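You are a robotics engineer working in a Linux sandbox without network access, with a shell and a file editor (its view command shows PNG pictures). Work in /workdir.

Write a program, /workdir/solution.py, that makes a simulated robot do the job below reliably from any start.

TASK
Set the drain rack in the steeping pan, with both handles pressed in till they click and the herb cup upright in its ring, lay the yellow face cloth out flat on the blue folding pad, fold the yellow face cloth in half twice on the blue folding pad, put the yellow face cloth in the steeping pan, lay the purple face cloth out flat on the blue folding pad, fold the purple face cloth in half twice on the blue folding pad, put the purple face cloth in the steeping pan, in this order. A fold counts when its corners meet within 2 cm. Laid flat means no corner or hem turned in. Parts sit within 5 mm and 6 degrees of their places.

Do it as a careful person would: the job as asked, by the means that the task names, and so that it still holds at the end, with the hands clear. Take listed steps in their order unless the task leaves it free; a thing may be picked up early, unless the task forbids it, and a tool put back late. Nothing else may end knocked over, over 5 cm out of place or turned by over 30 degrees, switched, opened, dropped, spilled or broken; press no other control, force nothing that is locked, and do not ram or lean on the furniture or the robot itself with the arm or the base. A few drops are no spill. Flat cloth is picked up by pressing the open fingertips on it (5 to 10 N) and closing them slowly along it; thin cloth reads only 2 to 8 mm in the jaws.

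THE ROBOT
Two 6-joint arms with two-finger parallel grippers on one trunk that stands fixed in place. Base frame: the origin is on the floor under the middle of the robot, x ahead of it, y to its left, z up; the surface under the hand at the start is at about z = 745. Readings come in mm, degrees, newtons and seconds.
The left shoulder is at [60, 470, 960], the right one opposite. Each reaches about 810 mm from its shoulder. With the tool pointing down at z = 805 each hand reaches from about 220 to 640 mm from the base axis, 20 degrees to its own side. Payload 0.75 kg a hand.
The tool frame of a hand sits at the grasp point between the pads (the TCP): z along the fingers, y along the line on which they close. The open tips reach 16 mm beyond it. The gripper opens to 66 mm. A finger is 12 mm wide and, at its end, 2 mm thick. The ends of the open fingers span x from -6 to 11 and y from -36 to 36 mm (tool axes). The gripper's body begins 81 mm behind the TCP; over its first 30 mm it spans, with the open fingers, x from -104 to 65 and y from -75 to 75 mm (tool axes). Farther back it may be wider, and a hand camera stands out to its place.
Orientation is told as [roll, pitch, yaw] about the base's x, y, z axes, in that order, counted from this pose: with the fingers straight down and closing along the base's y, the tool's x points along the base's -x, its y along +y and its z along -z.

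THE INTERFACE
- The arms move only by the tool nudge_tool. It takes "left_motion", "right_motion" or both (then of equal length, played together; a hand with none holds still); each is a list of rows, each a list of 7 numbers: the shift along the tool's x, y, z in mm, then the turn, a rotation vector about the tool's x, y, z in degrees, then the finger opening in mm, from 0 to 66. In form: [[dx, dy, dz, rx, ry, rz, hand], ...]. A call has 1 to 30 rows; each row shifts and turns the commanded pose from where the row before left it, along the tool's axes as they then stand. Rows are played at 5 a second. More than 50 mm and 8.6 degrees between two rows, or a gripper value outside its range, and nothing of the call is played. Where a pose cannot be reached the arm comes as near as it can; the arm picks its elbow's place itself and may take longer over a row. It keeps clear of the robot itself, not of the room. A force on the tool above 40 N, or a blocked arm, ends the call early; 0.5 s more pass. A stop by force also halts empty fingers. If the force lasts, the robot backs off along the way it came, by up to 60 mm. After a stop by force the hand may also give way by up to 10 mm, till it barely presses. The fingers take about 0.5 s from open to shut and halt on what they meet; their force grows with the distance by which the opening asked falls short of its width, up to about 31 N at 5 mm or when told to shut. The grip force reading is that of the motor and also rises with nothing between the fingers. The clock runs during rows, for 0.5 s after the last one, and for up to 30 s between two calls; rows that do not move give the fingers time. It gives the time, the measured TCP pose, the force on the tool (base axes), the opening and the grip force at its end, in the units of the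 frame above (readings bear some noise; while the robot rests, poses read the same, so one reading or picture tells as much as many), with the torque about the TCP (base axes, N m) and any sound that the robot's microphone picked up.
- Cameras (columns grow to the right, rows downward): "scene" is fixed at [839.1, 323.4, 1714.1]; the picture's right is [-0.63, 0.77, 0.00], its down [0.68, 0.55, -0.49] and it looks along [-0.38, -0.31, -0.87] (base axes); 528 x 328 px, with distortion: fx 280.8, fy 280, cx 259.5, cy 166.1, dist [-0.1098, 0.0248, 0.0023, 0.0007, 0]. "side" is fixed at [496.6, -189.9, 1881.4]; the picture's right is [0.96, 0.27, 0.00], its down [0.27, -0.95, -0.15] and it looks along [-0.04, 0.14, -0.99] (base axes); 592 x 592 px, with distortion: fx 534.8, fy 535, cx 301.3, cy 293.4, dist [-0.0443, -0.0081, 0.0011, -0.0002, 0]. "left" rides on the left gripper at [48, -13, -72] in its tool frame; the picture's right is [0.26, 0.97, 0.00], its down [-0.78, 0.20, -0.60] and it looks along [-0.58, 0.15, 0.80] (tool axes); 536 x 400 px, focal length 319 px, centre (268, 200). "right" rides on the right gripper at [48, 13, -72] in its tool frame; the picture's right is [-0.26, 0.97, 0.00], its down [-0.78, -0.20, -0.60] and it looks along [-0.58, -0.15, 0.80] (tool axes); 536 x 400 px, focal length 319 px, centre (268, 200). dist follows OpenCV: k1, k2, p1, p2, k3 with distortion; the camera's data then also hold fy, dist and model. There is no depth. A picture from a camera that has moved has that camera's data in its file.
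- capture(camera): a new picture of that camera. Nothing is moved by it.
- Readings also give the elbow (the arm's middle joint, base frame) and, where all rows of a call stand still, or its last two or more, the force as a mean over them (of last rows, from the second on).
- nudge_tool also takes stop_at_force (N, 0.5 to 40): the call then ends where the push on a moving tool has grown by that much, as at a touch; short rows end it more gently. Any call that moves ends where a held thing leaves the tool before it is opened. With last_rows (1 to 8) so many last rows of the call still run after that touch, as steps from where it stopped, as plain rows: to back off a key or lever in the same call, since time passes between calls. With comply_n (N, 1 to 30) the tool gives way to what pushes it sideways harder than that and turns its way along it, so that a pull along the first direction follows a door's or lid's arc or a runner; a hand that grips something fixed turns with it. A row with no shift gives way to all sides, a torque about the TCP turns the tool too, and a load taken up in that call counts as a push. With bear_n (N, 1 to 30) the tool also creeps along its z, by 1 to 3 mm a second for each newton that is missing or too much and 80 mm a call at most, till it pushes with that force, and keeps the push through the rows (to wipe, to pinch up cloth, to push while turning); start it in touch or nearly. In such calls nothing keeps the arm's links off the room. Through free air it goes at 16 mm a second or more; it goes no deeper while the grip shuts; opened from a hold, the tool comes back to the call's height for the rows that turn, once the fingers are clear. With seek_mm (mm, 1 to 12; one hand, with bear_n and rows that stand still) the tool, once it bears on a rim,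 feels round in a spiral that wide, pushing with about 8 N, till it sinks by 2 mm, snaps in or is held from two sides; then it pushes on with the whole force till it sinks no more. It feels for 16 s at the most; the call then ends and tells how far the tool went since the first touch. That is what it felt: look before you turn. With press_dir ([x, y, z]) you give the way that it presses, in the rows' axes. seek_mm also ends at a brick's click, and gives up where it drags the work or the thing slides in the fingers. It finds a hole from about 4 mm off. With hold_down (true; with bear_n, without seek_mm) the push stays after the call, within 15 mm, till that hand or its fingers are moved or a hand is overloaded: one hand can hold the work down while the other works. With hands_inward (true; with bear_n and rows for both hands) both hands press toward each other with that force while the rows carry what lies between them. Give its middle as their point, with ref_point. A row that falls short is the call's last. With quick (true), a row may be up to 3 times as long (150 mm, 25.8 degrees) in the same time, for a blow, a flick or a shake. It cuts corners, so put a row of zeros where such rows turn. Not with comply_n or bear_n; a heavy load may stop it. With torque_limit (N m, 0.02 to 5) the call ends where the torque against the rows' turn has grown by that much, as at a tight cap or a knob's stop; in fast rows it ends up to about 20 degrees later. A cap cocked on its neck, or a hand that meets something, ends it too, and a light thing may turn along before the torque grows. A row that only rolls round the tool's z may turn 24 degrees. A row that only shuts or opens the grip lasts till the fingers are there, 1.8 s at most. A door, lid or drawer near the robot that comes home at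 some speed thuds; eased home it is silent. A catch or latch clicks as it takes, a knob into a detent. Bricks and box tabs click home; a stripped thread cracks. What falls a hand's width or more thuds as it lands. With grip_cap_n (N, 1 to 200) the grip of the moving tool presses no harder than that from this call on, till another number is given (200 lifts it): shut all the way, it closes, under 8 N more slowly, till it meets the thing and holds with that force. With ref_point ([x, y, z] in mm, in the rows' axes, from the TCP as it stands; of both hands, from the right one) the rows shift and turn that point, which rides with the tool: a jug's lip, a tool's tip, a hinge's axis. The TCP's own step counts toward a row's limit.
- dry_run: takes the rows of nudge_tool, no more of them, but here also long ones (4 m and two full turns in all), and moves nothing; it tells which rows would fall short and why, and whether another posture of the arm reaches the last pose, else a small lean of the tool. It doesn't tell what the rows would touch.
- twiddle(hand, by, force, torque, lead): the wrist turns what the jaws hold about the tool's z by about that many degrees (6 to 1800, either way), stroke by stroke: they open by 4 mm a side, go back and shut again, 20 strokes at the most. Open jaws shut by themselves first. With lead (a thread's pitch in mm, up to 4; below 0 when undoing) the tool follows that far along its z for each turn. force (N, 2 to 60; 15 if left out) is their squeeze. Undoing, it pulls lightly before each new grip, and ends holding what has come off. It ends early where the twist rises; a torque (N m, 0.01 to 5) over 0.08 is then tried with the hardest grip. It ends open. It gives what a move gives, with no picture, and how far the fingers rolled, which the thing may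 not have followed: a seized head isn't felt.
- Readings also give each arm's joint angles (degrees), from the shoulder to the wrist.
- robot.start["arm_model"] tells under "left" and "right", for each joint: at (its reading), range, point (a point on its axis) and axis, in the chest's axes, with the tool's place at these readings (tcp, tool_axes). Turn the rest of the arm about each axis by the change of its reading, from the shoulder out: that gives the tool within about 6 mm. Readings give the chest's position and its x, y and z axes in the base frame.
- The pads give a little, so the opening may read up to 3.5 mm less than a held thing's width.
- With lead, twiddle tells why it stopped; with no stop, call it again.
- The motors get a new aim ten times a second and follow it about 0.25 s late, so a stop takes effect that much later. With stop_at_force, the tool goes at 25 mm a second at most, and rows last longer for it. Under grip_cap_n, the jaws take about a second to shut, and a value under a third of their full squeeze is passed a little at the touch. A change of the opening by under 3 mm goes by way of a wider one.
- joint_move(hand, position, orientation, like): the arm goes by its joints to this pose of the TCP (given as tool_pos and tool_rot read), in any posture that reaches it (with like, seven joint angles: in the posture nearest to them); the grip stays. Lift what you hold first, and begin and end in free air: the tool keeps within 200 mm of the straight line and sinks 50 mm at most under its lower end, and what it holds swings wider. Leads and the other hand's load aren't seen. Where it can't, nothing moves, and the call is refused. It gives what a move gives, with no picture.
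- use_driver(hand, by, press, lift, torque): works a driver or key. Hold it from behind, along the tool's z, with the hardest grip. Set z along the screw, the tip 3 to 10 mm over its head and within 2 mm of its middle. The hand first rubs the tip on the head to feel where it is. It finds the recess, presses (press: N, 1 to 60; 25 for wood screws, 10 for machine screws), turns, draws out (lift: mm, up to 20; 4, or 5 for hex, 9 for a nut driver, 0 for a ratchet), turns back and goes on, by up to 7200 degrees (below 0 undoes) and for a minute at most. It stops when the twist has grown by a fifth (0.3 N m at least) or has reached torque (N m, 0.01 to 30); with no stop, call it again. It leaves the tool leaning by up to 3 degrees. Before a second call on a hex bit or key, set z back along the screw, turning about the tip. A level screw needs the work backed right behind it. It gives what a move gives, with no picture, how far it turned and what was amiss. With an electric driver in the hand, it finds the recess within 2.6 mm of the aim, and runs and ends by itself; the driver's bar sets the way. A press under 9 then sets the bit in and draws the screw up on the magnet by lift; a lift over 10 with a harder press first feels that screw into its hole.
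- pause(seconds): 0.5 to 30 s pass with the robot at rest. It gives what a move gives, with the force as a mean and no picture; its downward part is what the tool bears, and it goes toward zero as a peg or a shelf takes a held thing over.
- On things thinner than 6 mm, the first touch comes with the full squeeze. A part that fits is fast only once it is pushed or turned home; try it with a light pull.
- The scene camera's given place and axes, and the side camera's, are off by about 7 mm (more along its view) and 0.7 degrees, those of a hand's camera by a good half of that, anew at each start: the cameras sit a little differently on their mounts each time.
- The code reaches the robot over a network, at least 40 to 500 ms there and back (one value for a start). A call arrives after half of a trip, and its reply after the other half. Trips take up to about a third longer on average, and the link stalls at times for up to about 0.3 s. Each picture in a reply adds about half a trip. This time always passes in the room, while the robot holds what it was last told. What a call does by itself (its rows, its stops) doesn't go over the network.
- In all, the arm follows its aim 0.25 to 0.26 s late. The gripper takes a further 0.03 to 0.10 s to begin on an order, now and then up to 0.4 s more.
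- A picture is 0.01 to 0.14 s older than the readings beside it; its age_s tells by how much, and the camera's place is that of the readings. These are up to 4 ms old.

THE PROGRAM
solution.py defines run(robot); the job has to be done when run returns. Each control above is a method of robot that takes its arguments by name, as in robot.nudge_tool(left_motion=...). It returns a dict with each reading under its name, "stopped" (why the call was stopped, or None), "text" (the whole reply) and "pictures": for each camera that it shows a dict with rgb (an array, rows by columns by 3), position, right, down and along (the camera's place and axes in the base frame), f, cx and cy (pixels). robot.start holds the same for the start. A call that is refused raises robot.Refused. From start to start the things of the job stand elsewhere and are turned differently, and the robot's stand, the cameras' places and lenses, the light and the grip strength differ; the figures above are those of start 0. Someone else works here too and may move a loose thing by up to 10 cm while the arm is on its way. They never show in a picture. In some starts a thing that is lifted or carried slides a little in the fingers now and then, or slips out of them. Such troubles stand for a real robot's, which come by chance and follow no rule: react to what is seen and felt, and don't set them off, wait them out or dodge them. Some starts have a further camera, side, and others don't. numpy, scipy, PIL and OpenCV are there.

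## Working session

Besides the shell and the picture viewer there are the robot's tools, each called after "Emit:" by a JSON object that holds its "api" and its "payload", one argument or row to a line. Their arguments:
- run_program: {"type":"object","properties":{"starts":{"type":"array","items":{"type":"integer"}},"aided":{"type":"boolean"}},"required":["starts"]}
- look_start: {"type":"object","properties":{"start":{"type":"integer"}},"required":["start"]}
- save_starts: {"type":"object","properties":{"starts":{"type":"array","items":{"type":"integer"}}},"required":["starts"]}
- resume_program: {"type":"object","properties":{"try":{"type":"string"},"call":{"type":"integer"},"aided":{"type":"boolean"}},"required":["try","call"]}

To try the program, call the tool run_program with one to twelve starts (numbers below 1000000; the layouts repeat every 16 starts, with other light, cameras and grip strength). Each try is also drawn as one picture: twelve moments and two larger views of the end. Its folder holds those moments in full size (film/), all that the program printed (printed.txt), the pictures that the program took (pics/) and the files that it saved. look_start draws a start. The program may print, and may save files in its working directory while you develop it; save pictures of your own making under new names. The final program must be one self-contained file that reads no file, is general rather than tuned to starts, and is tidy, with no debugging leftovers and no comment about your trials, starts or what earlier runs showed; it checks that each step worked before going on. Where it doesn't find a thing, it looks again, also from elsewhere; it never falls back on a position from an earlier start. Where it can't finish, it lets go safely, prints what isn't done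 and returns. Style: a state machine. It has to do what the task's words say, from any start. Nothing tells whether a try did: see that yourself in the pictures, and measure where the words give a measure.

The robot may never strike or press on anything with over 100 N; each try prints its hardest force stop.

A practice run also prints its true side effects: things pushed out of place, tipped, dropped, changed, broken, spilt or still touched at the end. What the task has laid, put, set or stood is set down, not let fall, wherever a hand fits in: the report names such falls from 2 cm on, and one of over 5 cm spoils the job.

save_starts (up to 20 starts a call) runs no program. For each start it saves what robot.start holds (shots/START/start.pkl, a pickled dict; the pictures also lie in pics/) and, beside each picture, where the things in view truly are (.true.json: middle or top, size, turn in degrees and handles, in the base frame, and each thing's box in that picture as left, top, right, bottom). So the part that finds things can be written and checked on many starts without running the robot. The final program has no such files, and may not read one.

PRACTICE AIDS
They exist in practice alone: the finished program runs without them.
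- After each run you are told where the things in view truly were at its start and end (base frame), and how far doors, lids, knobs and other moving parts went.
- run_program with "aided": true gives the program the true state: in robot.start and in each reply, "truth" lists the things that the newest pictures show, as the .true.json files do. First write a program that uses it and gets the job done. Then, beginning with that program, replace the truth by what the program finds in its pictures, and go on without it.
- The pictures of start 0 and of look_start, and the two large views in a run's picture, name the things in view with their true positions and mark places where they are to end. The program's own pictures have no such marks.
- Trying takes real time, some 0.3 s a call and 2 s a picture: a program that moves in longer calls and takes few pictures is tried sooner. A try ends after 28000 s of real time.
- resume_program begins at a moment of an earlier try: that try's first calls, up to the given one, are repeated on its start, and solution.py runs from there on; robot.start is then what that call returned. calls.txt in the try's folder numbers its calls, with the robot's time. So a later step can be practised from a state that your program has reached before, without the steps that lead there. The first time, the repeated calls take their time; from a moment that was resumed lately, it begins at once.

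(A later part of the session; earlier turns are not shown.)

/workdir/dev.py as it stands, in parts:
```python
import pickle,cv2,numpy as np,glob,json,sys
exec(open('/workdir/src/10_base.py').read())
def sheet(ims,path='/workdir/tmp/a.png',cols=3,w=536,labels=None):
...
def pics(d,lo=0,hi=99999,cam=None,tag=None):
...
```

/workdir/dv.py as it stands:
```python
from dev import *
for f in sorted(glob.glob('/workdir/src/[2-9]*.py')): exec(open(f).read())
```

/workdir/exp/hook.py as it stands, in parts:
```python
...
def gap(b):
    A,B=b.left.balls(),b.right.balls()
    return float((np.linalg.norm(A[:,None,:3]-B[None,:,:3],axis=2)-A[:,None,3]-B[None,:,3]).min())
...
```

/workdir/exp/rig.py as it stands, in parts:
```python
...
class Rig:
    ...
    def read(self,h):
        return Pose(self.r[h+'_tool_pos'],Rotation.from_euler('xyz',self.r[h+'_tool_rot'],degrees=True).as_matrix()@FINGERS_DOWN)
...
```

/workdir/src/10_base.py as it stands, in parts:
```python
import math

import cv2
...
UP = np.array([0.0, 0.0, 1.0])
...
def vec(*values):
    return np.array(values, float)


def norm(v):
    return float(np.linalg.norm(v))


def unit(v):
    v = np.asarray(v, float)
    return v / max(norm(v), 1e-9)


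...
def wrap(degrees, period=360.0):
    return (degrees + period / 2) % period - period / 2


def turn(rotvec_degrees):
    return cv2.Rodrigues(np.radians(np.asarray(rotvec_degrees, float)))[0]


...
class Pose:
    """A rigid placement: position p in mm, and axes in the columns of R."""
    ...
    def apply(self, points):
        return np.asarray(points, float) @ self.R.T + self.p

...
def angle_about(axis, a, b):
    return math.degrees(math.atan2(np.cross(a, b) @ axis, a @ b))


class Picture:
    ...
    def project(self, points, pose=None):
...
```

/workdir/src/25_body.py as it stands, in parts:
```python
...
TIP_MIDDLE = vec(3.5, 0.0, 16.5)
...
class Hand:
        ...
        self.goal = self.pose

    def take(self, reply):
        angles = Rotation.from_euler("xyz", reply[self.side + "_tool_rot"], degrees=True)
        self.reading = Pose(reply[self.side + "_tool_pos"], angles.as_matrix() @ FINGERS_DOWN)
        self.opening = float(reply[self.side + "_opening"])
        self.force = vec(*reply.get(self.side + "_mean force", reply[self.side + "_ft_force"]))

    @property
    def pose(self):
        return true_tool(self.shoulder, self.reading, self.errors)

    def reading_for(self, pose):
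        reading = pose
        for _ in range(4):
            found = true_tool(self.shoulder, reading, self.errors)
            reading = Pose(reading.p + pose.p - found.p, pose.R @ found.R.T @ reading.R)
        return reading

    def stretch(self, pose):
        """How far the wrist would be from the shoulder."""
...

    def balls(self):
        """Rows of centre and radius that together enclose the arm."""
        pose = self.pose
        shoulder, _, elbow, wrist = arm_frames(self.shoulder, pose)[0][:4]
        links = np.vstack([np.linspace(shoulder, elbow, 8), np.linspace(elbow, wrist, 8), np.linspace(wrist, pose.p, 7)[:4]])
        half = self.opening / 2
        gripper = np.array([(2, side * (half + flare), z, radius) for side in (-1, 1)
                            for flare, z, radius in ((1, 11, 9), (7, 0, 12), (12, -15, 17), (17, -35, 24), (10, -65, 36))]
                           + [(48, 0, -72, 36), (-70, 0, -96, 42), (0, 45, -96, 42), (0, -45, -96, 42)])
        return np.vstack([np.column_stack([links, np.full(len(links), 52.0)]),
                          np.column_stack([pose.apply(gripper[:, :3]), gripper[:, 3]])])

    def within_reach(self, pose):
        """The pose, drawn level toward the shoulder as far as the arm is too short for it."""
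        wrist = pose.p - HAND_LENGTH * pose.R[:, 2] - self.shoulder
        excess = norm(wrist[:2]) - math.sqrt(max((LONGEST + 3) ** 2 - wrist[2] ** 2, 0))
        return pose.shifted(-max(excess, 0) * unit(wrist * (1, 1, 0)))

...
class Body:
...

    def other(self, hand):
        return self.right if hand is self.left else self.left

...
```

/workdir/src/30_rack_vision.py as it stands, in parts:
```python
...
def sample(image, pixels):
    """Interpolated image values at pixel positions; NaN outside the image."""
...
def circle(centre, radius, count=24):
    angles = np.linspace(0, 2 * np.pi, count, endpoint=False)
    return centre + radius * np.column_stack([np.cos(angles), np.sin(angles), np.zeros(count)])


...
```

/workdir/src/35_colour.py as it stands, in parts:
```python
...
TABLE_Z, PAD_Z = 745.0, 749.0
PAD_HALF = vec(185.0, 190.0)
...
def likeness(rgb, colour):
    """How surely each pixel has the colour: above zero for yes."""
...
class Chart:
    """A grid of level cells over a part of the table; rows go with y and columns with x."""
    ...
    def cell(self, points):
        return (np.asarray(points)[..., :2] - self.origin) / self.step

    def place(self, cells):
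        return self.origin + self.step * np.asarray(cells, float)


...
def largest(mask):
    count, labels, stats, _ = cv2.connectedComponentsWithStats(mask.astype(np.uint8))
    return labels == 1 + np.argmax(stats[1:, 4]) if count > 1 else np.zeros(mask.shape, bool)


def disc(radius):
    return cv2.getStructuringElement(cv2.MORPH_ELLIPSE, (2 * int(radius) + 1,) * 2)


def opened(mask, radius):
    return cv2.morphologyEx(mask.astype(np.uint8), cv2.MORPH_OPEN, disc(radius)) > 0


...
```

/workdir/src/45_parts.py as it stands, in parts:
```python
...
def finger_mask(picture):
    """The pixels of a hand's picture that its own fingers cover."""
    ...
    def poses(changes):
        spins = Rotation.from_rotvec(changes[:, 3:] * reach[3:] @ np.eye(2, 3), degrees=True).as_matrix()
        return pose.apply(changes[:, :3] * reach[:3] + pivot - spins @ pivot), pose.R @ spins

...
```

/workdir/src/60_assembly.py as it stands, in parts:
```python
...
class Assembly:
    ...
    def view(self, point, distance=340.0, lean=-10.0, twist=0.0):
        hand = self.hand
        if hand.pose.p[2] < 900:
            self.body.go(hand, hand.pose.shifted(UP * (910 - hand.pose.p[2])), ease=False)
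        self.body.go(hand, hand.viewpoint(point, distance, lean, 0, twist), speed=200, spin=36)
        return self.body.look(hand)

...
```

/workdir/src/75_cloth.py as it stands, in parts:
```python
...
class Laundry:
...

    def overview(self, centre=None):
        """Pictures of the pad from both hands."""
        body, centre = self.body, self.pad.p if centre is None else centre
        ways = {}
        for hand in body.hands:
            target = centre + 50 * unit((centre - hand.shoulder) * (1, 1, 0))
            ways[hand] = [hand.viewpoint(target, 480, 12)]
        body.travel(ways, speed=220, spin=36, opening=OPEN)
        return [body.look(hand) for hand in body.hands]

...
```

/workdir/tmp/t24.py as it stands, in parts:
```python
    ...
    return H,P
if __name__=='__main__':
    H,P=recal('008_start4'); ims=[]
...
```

```bash
cd /workdir; cat src/50_grasp.py; sed -n 9,20p src/45_parts.py; sed -n 13,22p src/30_rack_vision.py; sed -n 73,89p src/30_rack_vision.py; sed -n 89,106p src/40_calib.py; cat src/60_assembly.py
```

```text
# ---------------------------------------------------------------- choosing a grasp

PADS = vec(2.5, 0.0, 6.5)
HAND_BODY = np.array([(x, y, -81) for x in (-104, -60, 0, 65) for y in (-75, -35, 0, 35, 75)]
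                     + [(x, y, -62) for x in (35, 65) for y in (-35, 0, 35)], float)
FINGER_BODY = np.array([(x * widen, flare * part, z) for x in (-6, 11) for part in (0, 0.5, 1)
                        for z, flare, widen in ((17, 3, 1), (8, 10, 1.1), (0, 17, 1.2), (-15, 28, 1.5), (-40, 40, 2))])


def gripping(point, R):
    return Pose(point - R @ PADS, R)


def clearance(pose, opening, posts):
    """The least distance of the hand from the table and from posts given as (x, y, top, radius)."""
    fingers = FINGER_BODY + vec(0, opening / 2, 0)
    points = pose.apply(np.vstack([HAND_BODY, fingers, fingers * (1, -1, 1)]))
    posts = np.reshape(posts, (-1, 4))
    gaps = np.maximum(np.linalg.norm(points[:, None, :2] - posts[:, :2], axis=2) - posts[:, 3], points[:, 2:] - posts[:, 2])
    return min(gaps.min(initial=99), points[:, 2].min() - PAD_Z - PLATE_Z)


def merit(hand, pose, opening, posts, rise=30.0):
    """How well a pose suits: clear of things, within reach also a little higher, and not twisted far."""
    margin = min(hand.margin(pose), hand.margin(pose.shifted(UP * rise)))
    twist = abs(wrap(bearing(np.cross(pose.R[:, 1], UP)) - bearing(pose.p - hand.shoulder)))
    room = clearance(pose, opening, posts)
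    strain = max(hand.stretch(pose.shifted(UP * rise)) - 540, 0)
    return min(room, 14) + 3 * min(room - 4, 0) + 4 * min(margin, 0) - 0.04 * twist - 0.15 * strain


def best_azimuth(hand, point, lean, opening, posts):
    outward = bearing(point - hand.shoulder)
    return max((merit(hand, gripping(point, tilted(azimuth, lean)), opening, posts), azimuth)
               for azimuth in outward + np.arange(-120, 121, 10.0))


def plan_transfer(hand, source, target, opening, posts):
    """One lean and two azimuths for taking an upright thing at one place and setting it at another."""
    plans = []
    for lean in range(0, 51, 5):
        (first, take), (second, put) = (best_azimuth(hand, point, lean, opening, posts) for point in (source, target))
        plans.append((first + second - 0.3 * abs(lean - 15), lean, take, put))
    return max(plans)[1:]
FINGER_OUTLINE = np.array([(x, y + flare, z) for x in (-8, 13) for y, z, flare in
                           ((-1, 19, 0), (4, 19, 0), (-1, -55, 0), (4, -55, 62))])


def finger_mask(picture):
    """The pixels of a hand's picture that its own fingers cover."""
    mask = np.zeros(picture.rgb.shape[:2], np.uint8)
    for side in (-1, 1):
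        points = picture.tool.apply((FINGER_OUTLINE + vec(0, picture.opening / 2, 0)) * (1, side, 1))
        cv2.fillConvexPoly(mask, cv2.convexHull(np.clip(picture.project(points), -3000, 3000).astype(np.int32)), 1)
    return mask > 0

def sample(image, pixels):
    """Interpolated image values at pixel positions; NaN outside the image."""
    pixels = np.asarray(pixels, np.float32)
    flat = pixels.reshape(-1, 2)
    count = len(flat)
    flat = np.resize(flat, (count // 1024 * 1024 + 1024, 2)).reshape(-1, 1024, 2)
    values = cv2.remap(np.asarray(image, np.float32), flat, None, cv2.INTER_LINEAR, borderValue=(np.nan,) * 4)
    return values.reshape((-1,) + image.shape[2:])[:count].reshape(pixels.shape[:-1] + image.shape[2:])


def circle(centre, radius, count=24):
    angles = np.linspace(0, 2 * np.pi, count, endpoint=False)
    return centre + radius * np.column_stack([np.cos(angles), np.sin(angles), np.zeros(count)])


def rectangle(half, z=0.0, step=10.0, corner=0.0):
    """Points along a rectangle's sides, and their outward normals."""
    points, normals = [], []
    for axis in (0, 1):
        along = np.arange(0.5 * step, half[1 - axis] - corner, step)
        for side in (-1, 1):
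            for t in np.concatenate([-along[::-1], along]):
                points.append(vec(side * half[0], t, z) if axis == 0 else vec(t, side * half[1], z))
                normals.append(side * np.eye(3)[axis])
    return np.array(points), np.array(normals)


def parked(hand):
    """A pose high at the hand's own side, clear of the pad and of the cameras' views."""
    point = vec(300, hand.sign * 330, 1060)
    return Pose(point, hand.aim(point, 15))


def gather_sights(body, hand, rack):
    """Look at the rack from several sides; gives the sights and the rack's last pose."""
    sights = []
    for distance, lean, toward, twist in CALIBRATION_VIEWS:
        target = vec(*rack.p[:2], PAD_Z + PLATE_Z)
        body.go(hand, hand.viewpoint(target, distance, lean, -hand.sign * toward, -hand.sign * twist), speed=200, spin=36)
        picture = body.look(hand)
        seen = locate_rack(picture, PAD_Z)
        if seen is not None:
            rack = turned_like(seen, rack)
            sights.append((hand, picture, picture.pose.inverse() @ rack))
    return sights, rack


# ---------------------------------------------------------------- the rack, its handles and the cup

PIN_LENGTH, RING_DEPTH = 18.0, 12.0
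SEATED_TOP = UP * (HANDLE_LENGTH - PIN_LENGTH)
KNOB_MIDDLE = UP * -9.0
CARRY_Z = 852.0
PECKS = np.array([(0, 0), (0, 0), (0, 2), (0, -2), (2.5, 0), (-2.5, 0), (2.5, 2.5), (-2.5, -2.5), (2.5, -2.5), (-2.5, 2.5),
                  (5, 0), (-5, 0)]) @ np.eye(2, 3)
DIP = ((9, 4, -5, -10, 52), (9, 4, -5, -10, 31), (9, 4, 2, -10, 30), (9, 2, 1.5, -8, 18), (9, 0, 0, 3, 12),
       (3, 0, 0, 2, 6), (0, 0, 0, 0, -3))
SURVEY_POINTS = ((330, -500), (330, -330), (350, -170), (370, 0), (520, -200), (520, -500))


class Setback(Exception):
    """A step did not work; the state machine looks again and retries."""


class Part:
    """What the hand needs to know of an upright round part."""

    def __init__(self, name, field, profiles, length, width, depth, press):
        self.name, self.field, self.profiles = name, field, profiles
        self.length, self.width, self.depth, self.press = length, width, depth, press

    def fit(self, pictures, top, reach):
        """The place of its top when it stands upright near a place, and how clearly it shows."""
        pose, score = fit_round([(picture, WORLD) for picture in pictures], self.field, self.profiles[:1],
                                Pose(top, np.eye(3)), (*reach, 0, 0))
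        return pose.p, score

    def in_hand(self, pictures, held):
        """Its pose in the hand: the one given, unless the pictures show that it has slid or swung."""
        views = [(picture, picture.tool) for picture in pictures]
        same = fit_round(views, self.field, self.profiles, held, (1.5, 1, 1.5, 1.5, 2))[1]
        other, score = fit_round(views, self.field, self.profiles, held, (8, 1.5, 10, 2, 45))
        return other if score > 1.15 * same + 0.02 else held


HANDLE = Part("handle", blackness, (KNOB, *SHANK), HANDLE_LENGTH, 28.0, PIN_LENGTH, 18.0)
HERB_CUP = Part("herb cup", greenness, (CUP,), CUP_HEIGHT, 36.0, RING_DEPTH, 2.0)


class Assembly:
    """Sets the rack in the pan and fits its parts, all with the right hand."""

    def __init__(self, body, rack):
        self.body, self.hand = body, body.right
        self.rack, self.pan, self.cup, self.knobs = rack, None, None, []
        self.seated = [False, False]
        self.ring_votes, self.taken_at = [], None

    def see_rack(self, picture, trust=5.0):
        seen = locate_rack(picture, self.rack.p[2], self.rack, trust)
        if seen is not None:
            self.rack = turned_like(seen, self.rack)
            self.ring_votes.append([ring_relief(picture, pose) for pose in (self.rack, self.rack @ HALF_TURN)])
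        return seen is not None

    def rack_stays(self, picture):
        """False if the holes that a near picture shows are not where the rack was seen."""
        seen = locate_rack(picture, self.rack.p[2], self.rack, 1000)
        return seen is None or np.abs(turned_like(seen, self.rack).apply(SOCKETS) - self.rack.apply(SOCKETS)).max(1).min() < 4

    def ring(self):
        here, there = np.nanmedian(np.vstack([self.ring_votes, np.zeros(2)]), 0)
        return (self.rack if here > there else self.rack @ HALF_TURN).apply(RING)

    def seat_of(self, index):
        return self.rack.apply(SOCKETS[index] + SEATED_TOP)

    def rack_in_pan(self):
        if self.pan is None:
            return False
        return norm((self.rack.p - self.pan.p)[:2]) < 12 and self.rack.p[2] < PAD_Z + 4 and self.rack.R[2, 2] > 0.9994

    def posts(self, *but):
        """Everything that stands up from the bench, except at the places given."""
        posts = [(*top, 14) for top in self.knobs + [self.seat_of(i) for i in (0, 1) if self.seated[i]]]
        posts += [(*self.rack.apply(socket), 11) for socket in SOCKETS]
        posts += [(*self.cup, 18)] if self.cup is not None else []
        posts = [post for post in posts if all(norm(post[:2] - place[:2]) > 15 for place in but)]
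        return posts + [(*point, 5) for point in self.pan.apply(rectangle(RIM_INNER + 4, RIM_Z - PAD_Z, 8)[0])]

    def view(self, point, distance=340.0, lean=-10.0, twist=0.0):
        hand = self.hand
        if hand.pose.p[2] < 900:
            self.body.go(hand, hand.pose.shifted(UP * (910 - hand.pose.p[2])), ease=False)
        self.body.go(hand, hand.viewpoint(point, distance, lean, 0, twist), speed=200, spin=36)
        return self.body.look(hand)

    def survey(self, shift=vec(0, 0)):
        """Look over the bench for the rack, the pan, the cup and the loose handles."""
        pictures = [self.view(vec(*(shift + point), 790)) for point in SURVEY_POINTS]
        if not any([self.see_rack(picture) for picture in pictures]):
            raise Setback("the rack was not seen")
        pan, clearness = spot_pan(pictures)
        if clearness < 0.25:
            raise Setback("the pan was not seen")
        self.pan = fit_pan(pictures, pan)[0]
        (cup, score), = spot_uprights(pictures, greenness, 18, 797, 1)
        self.cup = vec(*cup[:2], TABLE_Z + CUP_HEIGHT) if score > 0.35 else None
        self.knobs = [vec(*place[:2], TABLE_Z + HANDLE_LENGTH + 2)
                      for place, score in spot_uprights(pictures, blackness, 14, 805, 5)
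                      if score > 0.45 and (np.abs(self.rack.inverse().apply(place)[:2]) > RACK_HALF).any()]
        self.knobs = self.knobs[:self.seated.count(False)]

    def take(self, part, top, target):
        """Pick a part up for a place; gives its top's pose in the hand, and the azimuth for that place."""
        body, hand, opening = self.body, self.hand, part.width + 22
        posts = self.posts(top, target)
        pictures = [self.view(top, 210, -18)]
        top, score = part.fit(pictures, top, (12, 12, 0))
        if score < 0.3:
            raise Setback(f"the {part.name} is no longer where it was seen")
        lean, take, put = plan_transfer(hand, top + KNOB_MIDDLE, target + KNOB_MIDDLE, opening, posts)
        R = tilted(take, lean)
        body.go(hand, gripping(top + UP * 60, R), gripping(top + UP * 28, R), opening=opening, speed=130)
        for stage in range(2):
            pictures.append(body.look(hand))
            top = part.fit(pictures, top, (3, 3, 3.5 - stage))[0]
            if part.fit(pictures[-1:], top, (1, 1, 0))[1] < 0.2:
                raise Setback(f"the {part.name} was moved")
            if stage == 0:
                body.go(hand, gripping(top + KNOB_MIDDLE, R), speed=60)
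                body.settle({hand: gripping(top + KNOB_MIDDLE, R)})
        body.grip([hand], 0, 1.0)
        if abs(hand.opening - part.width + 1.5) > 4:
            raise Setback(f"the {part.name} was missed")
        self.taken_at = hand.pose
        held = hand.pose.inverse() @ Pose(top, turn(UP * take))
        held.p[1] = 0
        return held, put

    def carry(self, part, *poses, **options):
        """Move with a part in the hand; a stop by force is tried once more, since a stretched arm reads its own friction."""
        stopped = self.body.go(self.hand, *poses, **options)
        if stopped and self.hand.opening > part.width - 7 and "left the tool" not in stopped:
            ahead = int(np.argmin([norm(pose.p - self.hand.pose.p) for pose in poses]))
            stopped = self.body.go(self.hand, *poses[ahead:], **dict(options, speed=50, spin=14))
        if stopped or self.hand.opening < part.width - 7:
            raise Setback(f"the {part.name} slipped or met something")

    def let_go(self):
        """After a setback: put back what the hand still holds, open, and rise."""
        body, hand = self.body, self.hand
        if self.taken_at is not None:
            body.grip([hand], 0, 0.4)
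            if hand.opening > 15:
                high = max(hand.pose.p[2], self.taken_at.p[2] + 85)
                body.go(hand, *[Pose(vec(*pose.p[:2], high), pose.R) for pose in (hand.pose, self.taken_at)], speed=100)
                body.go(hand, self.taken_at, speed=50, free=False)
        self.release(max(hand.opening, 28))

    def release(self, width):
        self.taken_at = None
        self.body.grip([self.hand], width + 20, 0.6)
        self.body.go(self.hand, self.hand.pose.shifted(UP * 60), speed=100)

    def insert(self, part, top, mouth):
        """Take a part and set its foot into an opening of the rack."""
        body, hand = self.body, self.hand
        held, azimuth = self.take(part, top, mouth() + UP * (part.length - part.depth))

        def over(height, aside=np.zeros(3)):
            upright = Pose(mouth() + UP * (part.length + height), turn(UP * azimuth))
            return upright.shifted(upright.R @ aside) @ held.inverse()

        def sunk():
            return over(0).p[2] - hand.pose.p[2]

        def lookout():
            sight = hand.mount.p + 330 * unit(TIP_MIDDLE - hand.mount.p)
            point = self.rack.p - over(0).R @ sight
            return Pose(level(point, max(point[2], over(CARRY_Z - mouth()[2]).p[2])), over(0).R)

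        self.carry(part, Pose(level(hand.pose.p, lookout().p[2]), hand.pose.R), lookout(), speed=130)
        pictures = [body.look(hand)]
        self.see_rack(pictures[0])
        self.carry(part, over(CARRY_Z - mouth()[2]), over(25), speed=110)
        body.heard = ""
        for aside in PECKS:
            pictures = [pictures[-1], body.look(hand)]
            if not self.rack_stays(pictures[-1]):
                raise Setback("the rack was moved")
            held = part.in_hand(pictures, held)
            self.carry(part, over(8, aside), speed=60, spin=14)
            body.settle({hand: over(8, aside)})
            body.go(hand, over(-10, aside), speed=18, free=False, ease=False)
            if 1.8 < sunk() < 6:
                body.go(hand, *[over(-11, aside + vec(0, side, 0)) for side in (2, -2, 0)], speed=8, free=False, ease=False)
            if sunk() >= 6:
                break
            self.carry(part, over(40), speed=60)
            pictures.append(body.look(hand))
            self.carry(part, over(18), speed=60)
        else:
            raise Setback(f"the {part.name} did not find its hole")
        for lead in np.arange(min(part.press, 6), part.press + 1, 4):
            body.go(hand, over(-part.depth - lead, aside), speed=25, free=False, ease=False)
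            if "snap" in body.heard:
                break
        body.go(hand, hand.pose, free=False)
        self.release(part.width)

    def press_on(self, top):
        """Push a knob down with the shut fingertips."""
        body, hand = self.body, self.hand
        R = hand.pose.R
        body.go(hand, Pose(top + UP * 15 - R @ TIP_MIDDLE, R), opening=0)
        for lead in (8, 14, 19):
            body.go(hand, Pose(top - UP * lead - R @ TIP_MIDDLE, R), speed=25, free=False, ease=False)
            if "snap" in body.heard:
                break
        body.go(hand, hand.pose.shifted(UP * 70), opening=OPEN)

    def fit_handle(self):
        if not self.knobs:
            raise Setback("no loose handle was seen")
        index = min((i for i in (0, 1) if not self.seated[i]), key=lambda i: norm(self.seat_of(i) - self.hand.shoulder))
        self.knobs.sort(key=lambda top: norm(top - self.rack.p))
        self.insert(HANDLE, self.knobs.pop(0), lambda: self.rack.apply(SOCKETS[index]))
        if "snap" not in self.body.heard:
            self.press_on(self.seat_of(index))
        if "snap" not in self.body.heard:
            raise Setback("the handle did not click")
        self.seated[index] = True

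    def fit_cup(self):
        if self.cup is None:
            raise Setback("the herb cup was not seen")
        self.insert(HERB_CUP, self.cup, self.ring)
        self.cup = self.ring() + UP * (CUP_HEIGHT - RING_DEPTH)

    def plan_carry(self, index):
        """A grasp on a seated handle that closes along the rack, in the rack's frame, and the rack's pose in the pan."""
        hand, knob = self.hand, SOCKETS[index] + SEATED_TOP + KNOB_MIDDLE
        posts = self.posts(self.seat_of(index))
        plans = []
        for home in (self.pan, self.pan @ HALF_TURN):
            for azimuth in (0, 180):
                for skew in (-10, 0, 10):
                    for lean in range(-10, 56, 5):
                        grasp = gripping(knob, tilted(azimuth + skew, lean))
                        score = merit(hand, self.rack @ grasp, 48, posts, 10) + merit(hand, home @ grasp, 48, posts, 90)
                        plans.append((score - 0.1 * abs(lean) - 0.5 * abs(skew), len(plans), grasp, home))
        return max(plans)[2:]

    def set_rack(self):
        """Carry the rack by one handle, and dip it into the pan far corner first."""
        body, hand, index = self.body, self.hand, self.seated.index(True)
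        views = [self.view(self.pan.apply(vec(0, along, 40)), 330, -20, twist) for along, twist in ((-50, 20), (50, -20))]
        self.pan, clearness = fit_pan(views, self.pan)
        if clearness < 0.2:
            raise Setback("the pan is no longer where it was seen")
        if not self.see_rack(self.view((self.rack.p + self.seat_of(index)) / 2, 300, 0)):
            raise Setback("the rack is no longer where it was seen")
        grasp, home = self.plan_carry(index)
        body.go(hand, (self.rack @ grasp).shifted(UP * 100), (self.rack @ grasp).shifted(UP * 30), opening=48)
        knob, score = HANDLE.fit([body.look(hand)], self.seat_of(index), (5, 5, 0))
        if score < 0.3:
            raise Setback("the rack was moved")
        self.rack = self.rack.shifted(knob - self.seat_of(index))
        body.go(hand, self.rack @ grasp, speed=60)
        body.settle({hand: self.rack @ grasp})
        body.grip([hand], 0, 1.0)
        self.taken_at, grasp = hand.pose, self.rack.inverse() @ hand.pose
        level = Pose(vec(*self.rack.p[:2], PAD_Z + 85), turn(UP * bearing(self.rack.R[:, 0])))
        self.carry(HANDLE, level @ grasp, home.shifted(UP * 85) @ grasp, speed=110, spin=26)
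        self.rack = hand.pose @ grasp.inverse()
        knob = self.seat_of(index)
        if self.see_rack(body.look(hand), trust=100) and norm(self.seat_of(index) - knob) < 9:
            self.rack = self.rack.shifted((knob - self.seat_of(index)) * (0.5, 0.5, 1))
            grasp = self.rack.inverse() @ hand.pose
        far, way = 1 - 2 * index, []
        corner = vec(RACK_HALF[0], far * RACK_HALF[1], 6)
        for pitch, roll, aside, ahead, height in DIP:
            R = turn([-far * pitch, 0, 0]) @ turn([0, roll, 0])
            way.append(home @ Pose(corner + vec(aside, far * ahead, height) - R @ corner, R) @ grasp)
        self.carry(HANDLE, way[0], speed=70, spin=14)
        self.carry(HANDLE, *way[1:], speed=30, spin=7, free=False, ease=False)
        self.rack = hand.pose @ grasp.inverse()
        self.release(HANDLE.width)
        if not self.see_rack(self.view(self.rack.p, 300, -15)) or not self.rack_in_pan():
            raise Setback("the rack does not sit in the pan")
        self.pan = self.rack
```

```bash
cd /workdir; python3 - <<'E'
import re
p='src/25_body.py'; s=open(p).read()
s=s.replace('''    def balls(self):
        """Rows of centre and radius that together enclose the arm."""
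        pose = self.pose
''','''    def balls(self, pose=None):
        """Rows of centre and radius that together enclose the arm."""
        pose = pose or self.pose
''')
s=s.replace('''    def within_reach(self, pose):''','''    @property
    def tips(self):
        return self.pose.apply(TIP_MIDDLE)

    def within_reach(self, pose):''')
s=s.replace('''    def other(self, hand):''','''    def gap(self, poses):
        """The room left between the arms when they take these poses."""
        a, b = (hand.balls(poses.get(hand)) for hand in self.hands)
        return float((np.linalg.norm(a[:, None, :3] - b[:, :3], axis=2) - a[:, 3:] - b[:, 3]).min())

    def other(self, hand):''')
open(p,'w').write(s)
p='src/10_base.py'; s=open(p).read()
s=s.replace("import math\n","import itertools\nimport math\n",1)
open(p,'w').write(s)
E
cat > src/70_cloth_vision.py <<'E'


# ---------------------------------------------------------------- seeing a cloth

TOP_VIEW = Chart(vec(530, 0), vec(340, 720), 2.0)
CLOTH_Z = PAD_Z + 2
SIDE = 275.0


def robot_mask(picture):
    """The pixels that the robot's arms and fingers may cover."""
    mask = np.zeros(picture.rgb.shape[:2], np.uint8) if picture.tool is None else finger_mask(picture).astype(np.uint8)
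    for *centre, radius in picture.balls:
        ray = centre - picture.pose.p
        if ray @ picture.pose.R[:, 2] > radius:
            across = Rotation.align_vectors([unit(ray)], [UP])[0].apply(circle(np.zeros(3), radius, 12))
            cv2.fillConvexPoly(mask, np.clip(picture.project(centre + across), -3000, 3000).astype(np.int32), 1)
    return mask > 0


def colour_field(picture, colour):
    """Above zero where a pixel has the colour, and NaN where the robot hides what is there."""
    field = likeness(cv2.GaussianBlur(picture.rgb, (0, 0), 0.7), colour)
    return np.where(robot_mask(picture) & (field < 0.3), np.nan, field)


def enclosed(points):
    return cv2.contourArea(np.array(points, np.float32)[:, :2])


class Corner:
    """A bend of an outline: where its edges meet, which way it points, and how like a cloth's own corner it is."""

    def __init__(self, rim, index):
        arms = [rim[(index + way * np.arange(3, 21)) % len(rim)] for way in (1, -1)]
        middles = [arm.mean(0) for arm in arms]
        ways = [unit(arm[-7:].mean(0) - arm[:7].mean(0)) for arm in arms]
        meeting = middles[0] + ways[0] * np.linalg.lstsq(np.transpose(ways), middles[1] - middles[0], rcond=1e-3)[0][0]
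        bow = max(np.abs(np.cross(arm - middle, way)).max() for arm, middle, way in zip(arms, middles, ways))
        self.index = index
        self.angle = abs(angle_about(UP, *ways))
        self.outward = -unit(ways[0] + ways[1])
        self.bluntness = np.linalg.norm(rim - meeting, axis=1).min()
        self.point = meeting if self.bluntness < 6 else rim[index]
        self.neatness = math.exp(-((self.angle - 90) / 22) ** 2 - (self.bluntness / 10) ** 2 - (bow / 5) ** 2)


class Patch:
    """The part of the worktop that has a colour in all pictures that show it."""

    def __init__(self, pictures, colour, z=CLOTH_Z):
        points = TOP_VIEW.points(z)
        field = np.fmin.reduce([sample(colour_field(picture, colour), picture.project(points)) for picture in pictures])
        mask = opened(np.nan_to_num(field, nan=-1) > 0, 1)
        mask = ndimage.binary_fill_holes(largest(cv2.morphologyEx(mask.astype(np.uint8), cv2.MORPH_CLOSE, disc(2))))
        self.cells = points[mask]
        self.area = len(self.cells) * TOP_VIEW.step ** 2
        self.unseen = points[mask & ndimage.binary_dilation(np.isnan(field) & ~mask, iterations=2)]
        self.inside = TOP_VIEW.step * (ndimage.distance_transform_edt(mask) - ndimage.distance_transform_edt(~mask))
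        self.found = self.area > 2500
        if self.found:
            self.middle = self.cells.mean(0)
            self.rim = self.trace(mask, z)
            self.corners = [Corner(self.rim, index) for index in self.bends()]

    @staticmethod
    def trace(mask, z):
        """The outline, anticlockwise and in steps of 2 mm."""
        cells = max(cv2.findContours(mask.astype(np.uint8), cv2.RETR_EXTERNAL, cv2.CHAIN_APPROX_NONE)[0], key=len)[::-1, 0]
        xy = ndimage.gaussian_filter1d(TOP_VIEW.place(cells), 1, axis=0, mode="wrap")
        run = np.cumsum(np.linalg.norm(xy - np.roll(xy, 1, 0), axis=1))
        steps = np.arange(0, run[-1], 2.0)
        return np.column_stack([*(np.interp(steps, run, part, period=run[-1]) for part in xy.T), np.full(len(steps), z)])

    def bends(self):
        ahead, back = (np.roll(self.rim, shift, 0) - self.rim for shift in (-13, 13))
        angles = np.degrees(np.arctan2(np.cross(ahead, back)[:, 2], (ahead * back).sum(1))) % 360
        return np.flatnonzero((angles == ndimage.minimum_filter1d(angles, 27, mode="wrap")) & (angles < 150))

    def depth(self, points):
        """How far points lie inside the outline."""
        return np.nan_to_num(sample(self.inside, TOP_VIEW.cell(points)), nan=-99)

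    def stray(self, a, b):
        """How far the outline strays from the straight line between two corners, by the way round that strays less."""
        away = np.abs(np.cross(np.roll(self.rim, -a.index, 0) - a.point, unit(b.point - a.point))[:, 2])
        return min(part.max() for part in np.split(away, [(b.index - a.index) % len(away)]))

    def quad(self):
        """The four corners that span the most of it, anticlockwise from the near right one; None if it has fewer."""
        four = max(itertools.combinations(self.corners, 4), key=lambda four: enclosed([c.point for c in four]), default=None)
        if four is None:
            return None
        first = int(np.argmin([corner.point[0] + corner.point[1] for corner in four]))
        return four[first:] + four[:first]

    def lies_flat(self):
        """True if the outline is a whole square with four sharp corners."""
        quad = self.quad()
        if quad is None or min(corner.neatness for corner in quad) < 0.45:
            return False
        points = np.array([corner.point for corner in quad])
        sides = np.linalg.norm(points - np.roll(points, 1, 0), axis=1)
        return sides.min() > max(0.95 * sides.max(), 0.88 * SIDE) and self.area > 0.95 * np.mean(np.sort(sides)[1:]) ** 2


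def hanging_length(picture, colour, top):
    """How far a cloth hangs down from the point where it is held."""
    rows, columns = np.nonzero(opened(np.nan_to_num(colour_field(picture, colour), nan=-1) > 0.2, 2))
    if len(rows) < 50:
        return 0.0
    rays = picture.rays(np.column_stack([columns, rows]))
    points = picture.pose.p + rays * ((rays[:, :2] @ (top - picture.pose.p)[:2]) / (rays[:, :2] ** 2).sum(1))[:, None]
    near = np.linalg.norm((points - top)[:, :2], axis=1) < 130
    return float(top[2] - points[near, 2].min(initial=top[2]))


def find_pad(pictures):
    """The pose of the blue pad, or None unless its outline shows whole."""
    patch = Patch(pictures, "blue", PAD_Z)
    if patch.area < 30000:
        return None
    centre, size, angle = cv2.minAreaRect(patch.rim[:, :2].astype(np.float32))
    if np.abs(vec(*size) - PAD_HALF.sum()).max() > 25:
        return None
    return Pose(vec(*centre, PAD_Z), turn(UP * wrap(angle, 90)))
E
cat > tmp/cv.py <<'E'
from dv import *
def draw(pictures,colour,patch=None):
    patch=patch or Patch(pictures,colour)
    if not patch.found: return np.zeros((400,400,3),np.uint8)
    ch=Chart(patch.middle,230,1.0)
    V=[]
    for p in pictures:
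        v=ch.view(p,CLOTH_Z); m=sample(robot_mask(p),p.project(ch.points(CLOTH_Z)))>0.5; v[m]=np.nan; V.append(v)
    im=V[0]
    for v in V[1:]: im=np.where(np.isnan(im),v,im)
    im=np.nan_to_num(im).astype(np.uint8).copy()
    cv2.polylines(im,[ch.cell(patch.rim).round().astype(np.int32)],True,(255,255,255),1)
    for c in patch.corners: cv2.circle(im,tuple(ch.cell(c.point).round().astype(int)),4,(255,0,0),-1)
    for u in patch.unseen: cv2.circle(im,tuple(ch.cell(u).round().astype(int)),1,(0,255,0),-1)
    im=np.ascontiguousarray(im.transpose(1,0,2)[::-1,::-1])   # far = up, left = left
    for c in patch.corners:
        x,y=ch.cell(c.point); cv2.putText(im,f'{c.angle:.0f}/{c.neatness*10:.0f}',(int(460-y)-20,int(460-x)-6),0,0.55,(255,255,255),1)
    return im
if __name__=='__main__':
    import time
    ims=[];lab=[]
    for s in (4,5,6,7,8,9):
        P=pics(f'012_start{s}',tag='overview')[-2:]; col='purple' if s==7 else 'yellow'
        t=time.time(); patch=Patch(P,col); q=patch.quad(); print(s,time.time()-t,patch.area/SIDE**2,patch.lies_flat(),len(patch.unseen),q and [c.point[:2].round().tolist() for c in q])
        ims.append(draw(P,col,patch)); lab.append(s)
    sheet(ims,cols=3,w=460,labels=lab)
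E
timeout 100 ./py tmp/cv.py
```

```text
Traceback (most recent call last):
  File "/workdir/tmp/cv.py", line 24, in <module>
    t=time.time(); patch=Patch(P,col); q=patch.quad(); print(s,time.time()-t,patch.area/SIDE**2,patch.lies_flat(),len(patch.unseen),q and [c.point[:2].round().tolist() for c in q])
                                         ~~~~~~~~~~^^
  File "<string>", line 91, in quad
  File "<string>", line 91, in <lambda>
  File "<string>", line 28, in enclosed
cv2.error: OpenCV(4.12.0) /io/opencv/modules/imgproc/src/shapedescr.cpp:315: error: (-215:Assertion failed) npoints >= 0 && (depth == CV_32F || depth == CV_32S) in function 'contourArea'
```

View /workdir/tmp/a.png

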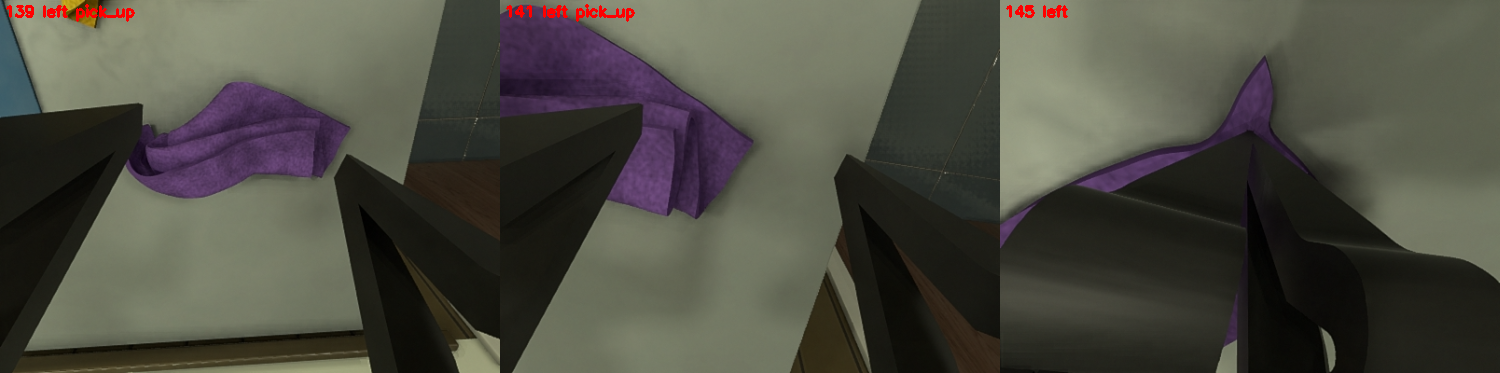

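```bash
cd /workdir; sed -i 's/return cv2.contourArea(np.array(points, np.float32)\[:, :2\])/return cv2.contourArea(np.array(points)[:, :2].astype(np.float32))/' src/70_cloth_vision.py; timeout 100 ./py tmp/cv.py
```

```text
4 0.07316446304321289 0.47254214876033057 False 42 [[287.0, -18.0], [467.0, -63.0], [539.0, 59.0], [284.0, 151.0]]
5 0.06446170806884766 0.38955371900826447 False 127 [[394.0, -131.0], [456.0, -71.0], [525.0, 29.0], [365.0, 190.0]]
6 0.0670628547668457 0.9587305785123967 False 60 [[320.0, -116.0], [591.0, -81.0], [549.0, 191.0], [283.0, 144.0]]
7 0.06430268287658691 0.49147768595041325 False 188 [[336.0, -152.0], [516.0, -13.0], [465.0, 80.0], [320.0, 189.0]]
8 0.0677642822265625 0.782598347107438 False 55 [[308.0, -148.0], [492.0, -201.0], [591.0, 56.0], [311.0, 61.0]]
9 0.06960892677307129 0.5124760330578513 False 85 [[446.0, -193.0], [665.0, -220.0], [631.0, -32.0], [396.0, -109.0]]
```

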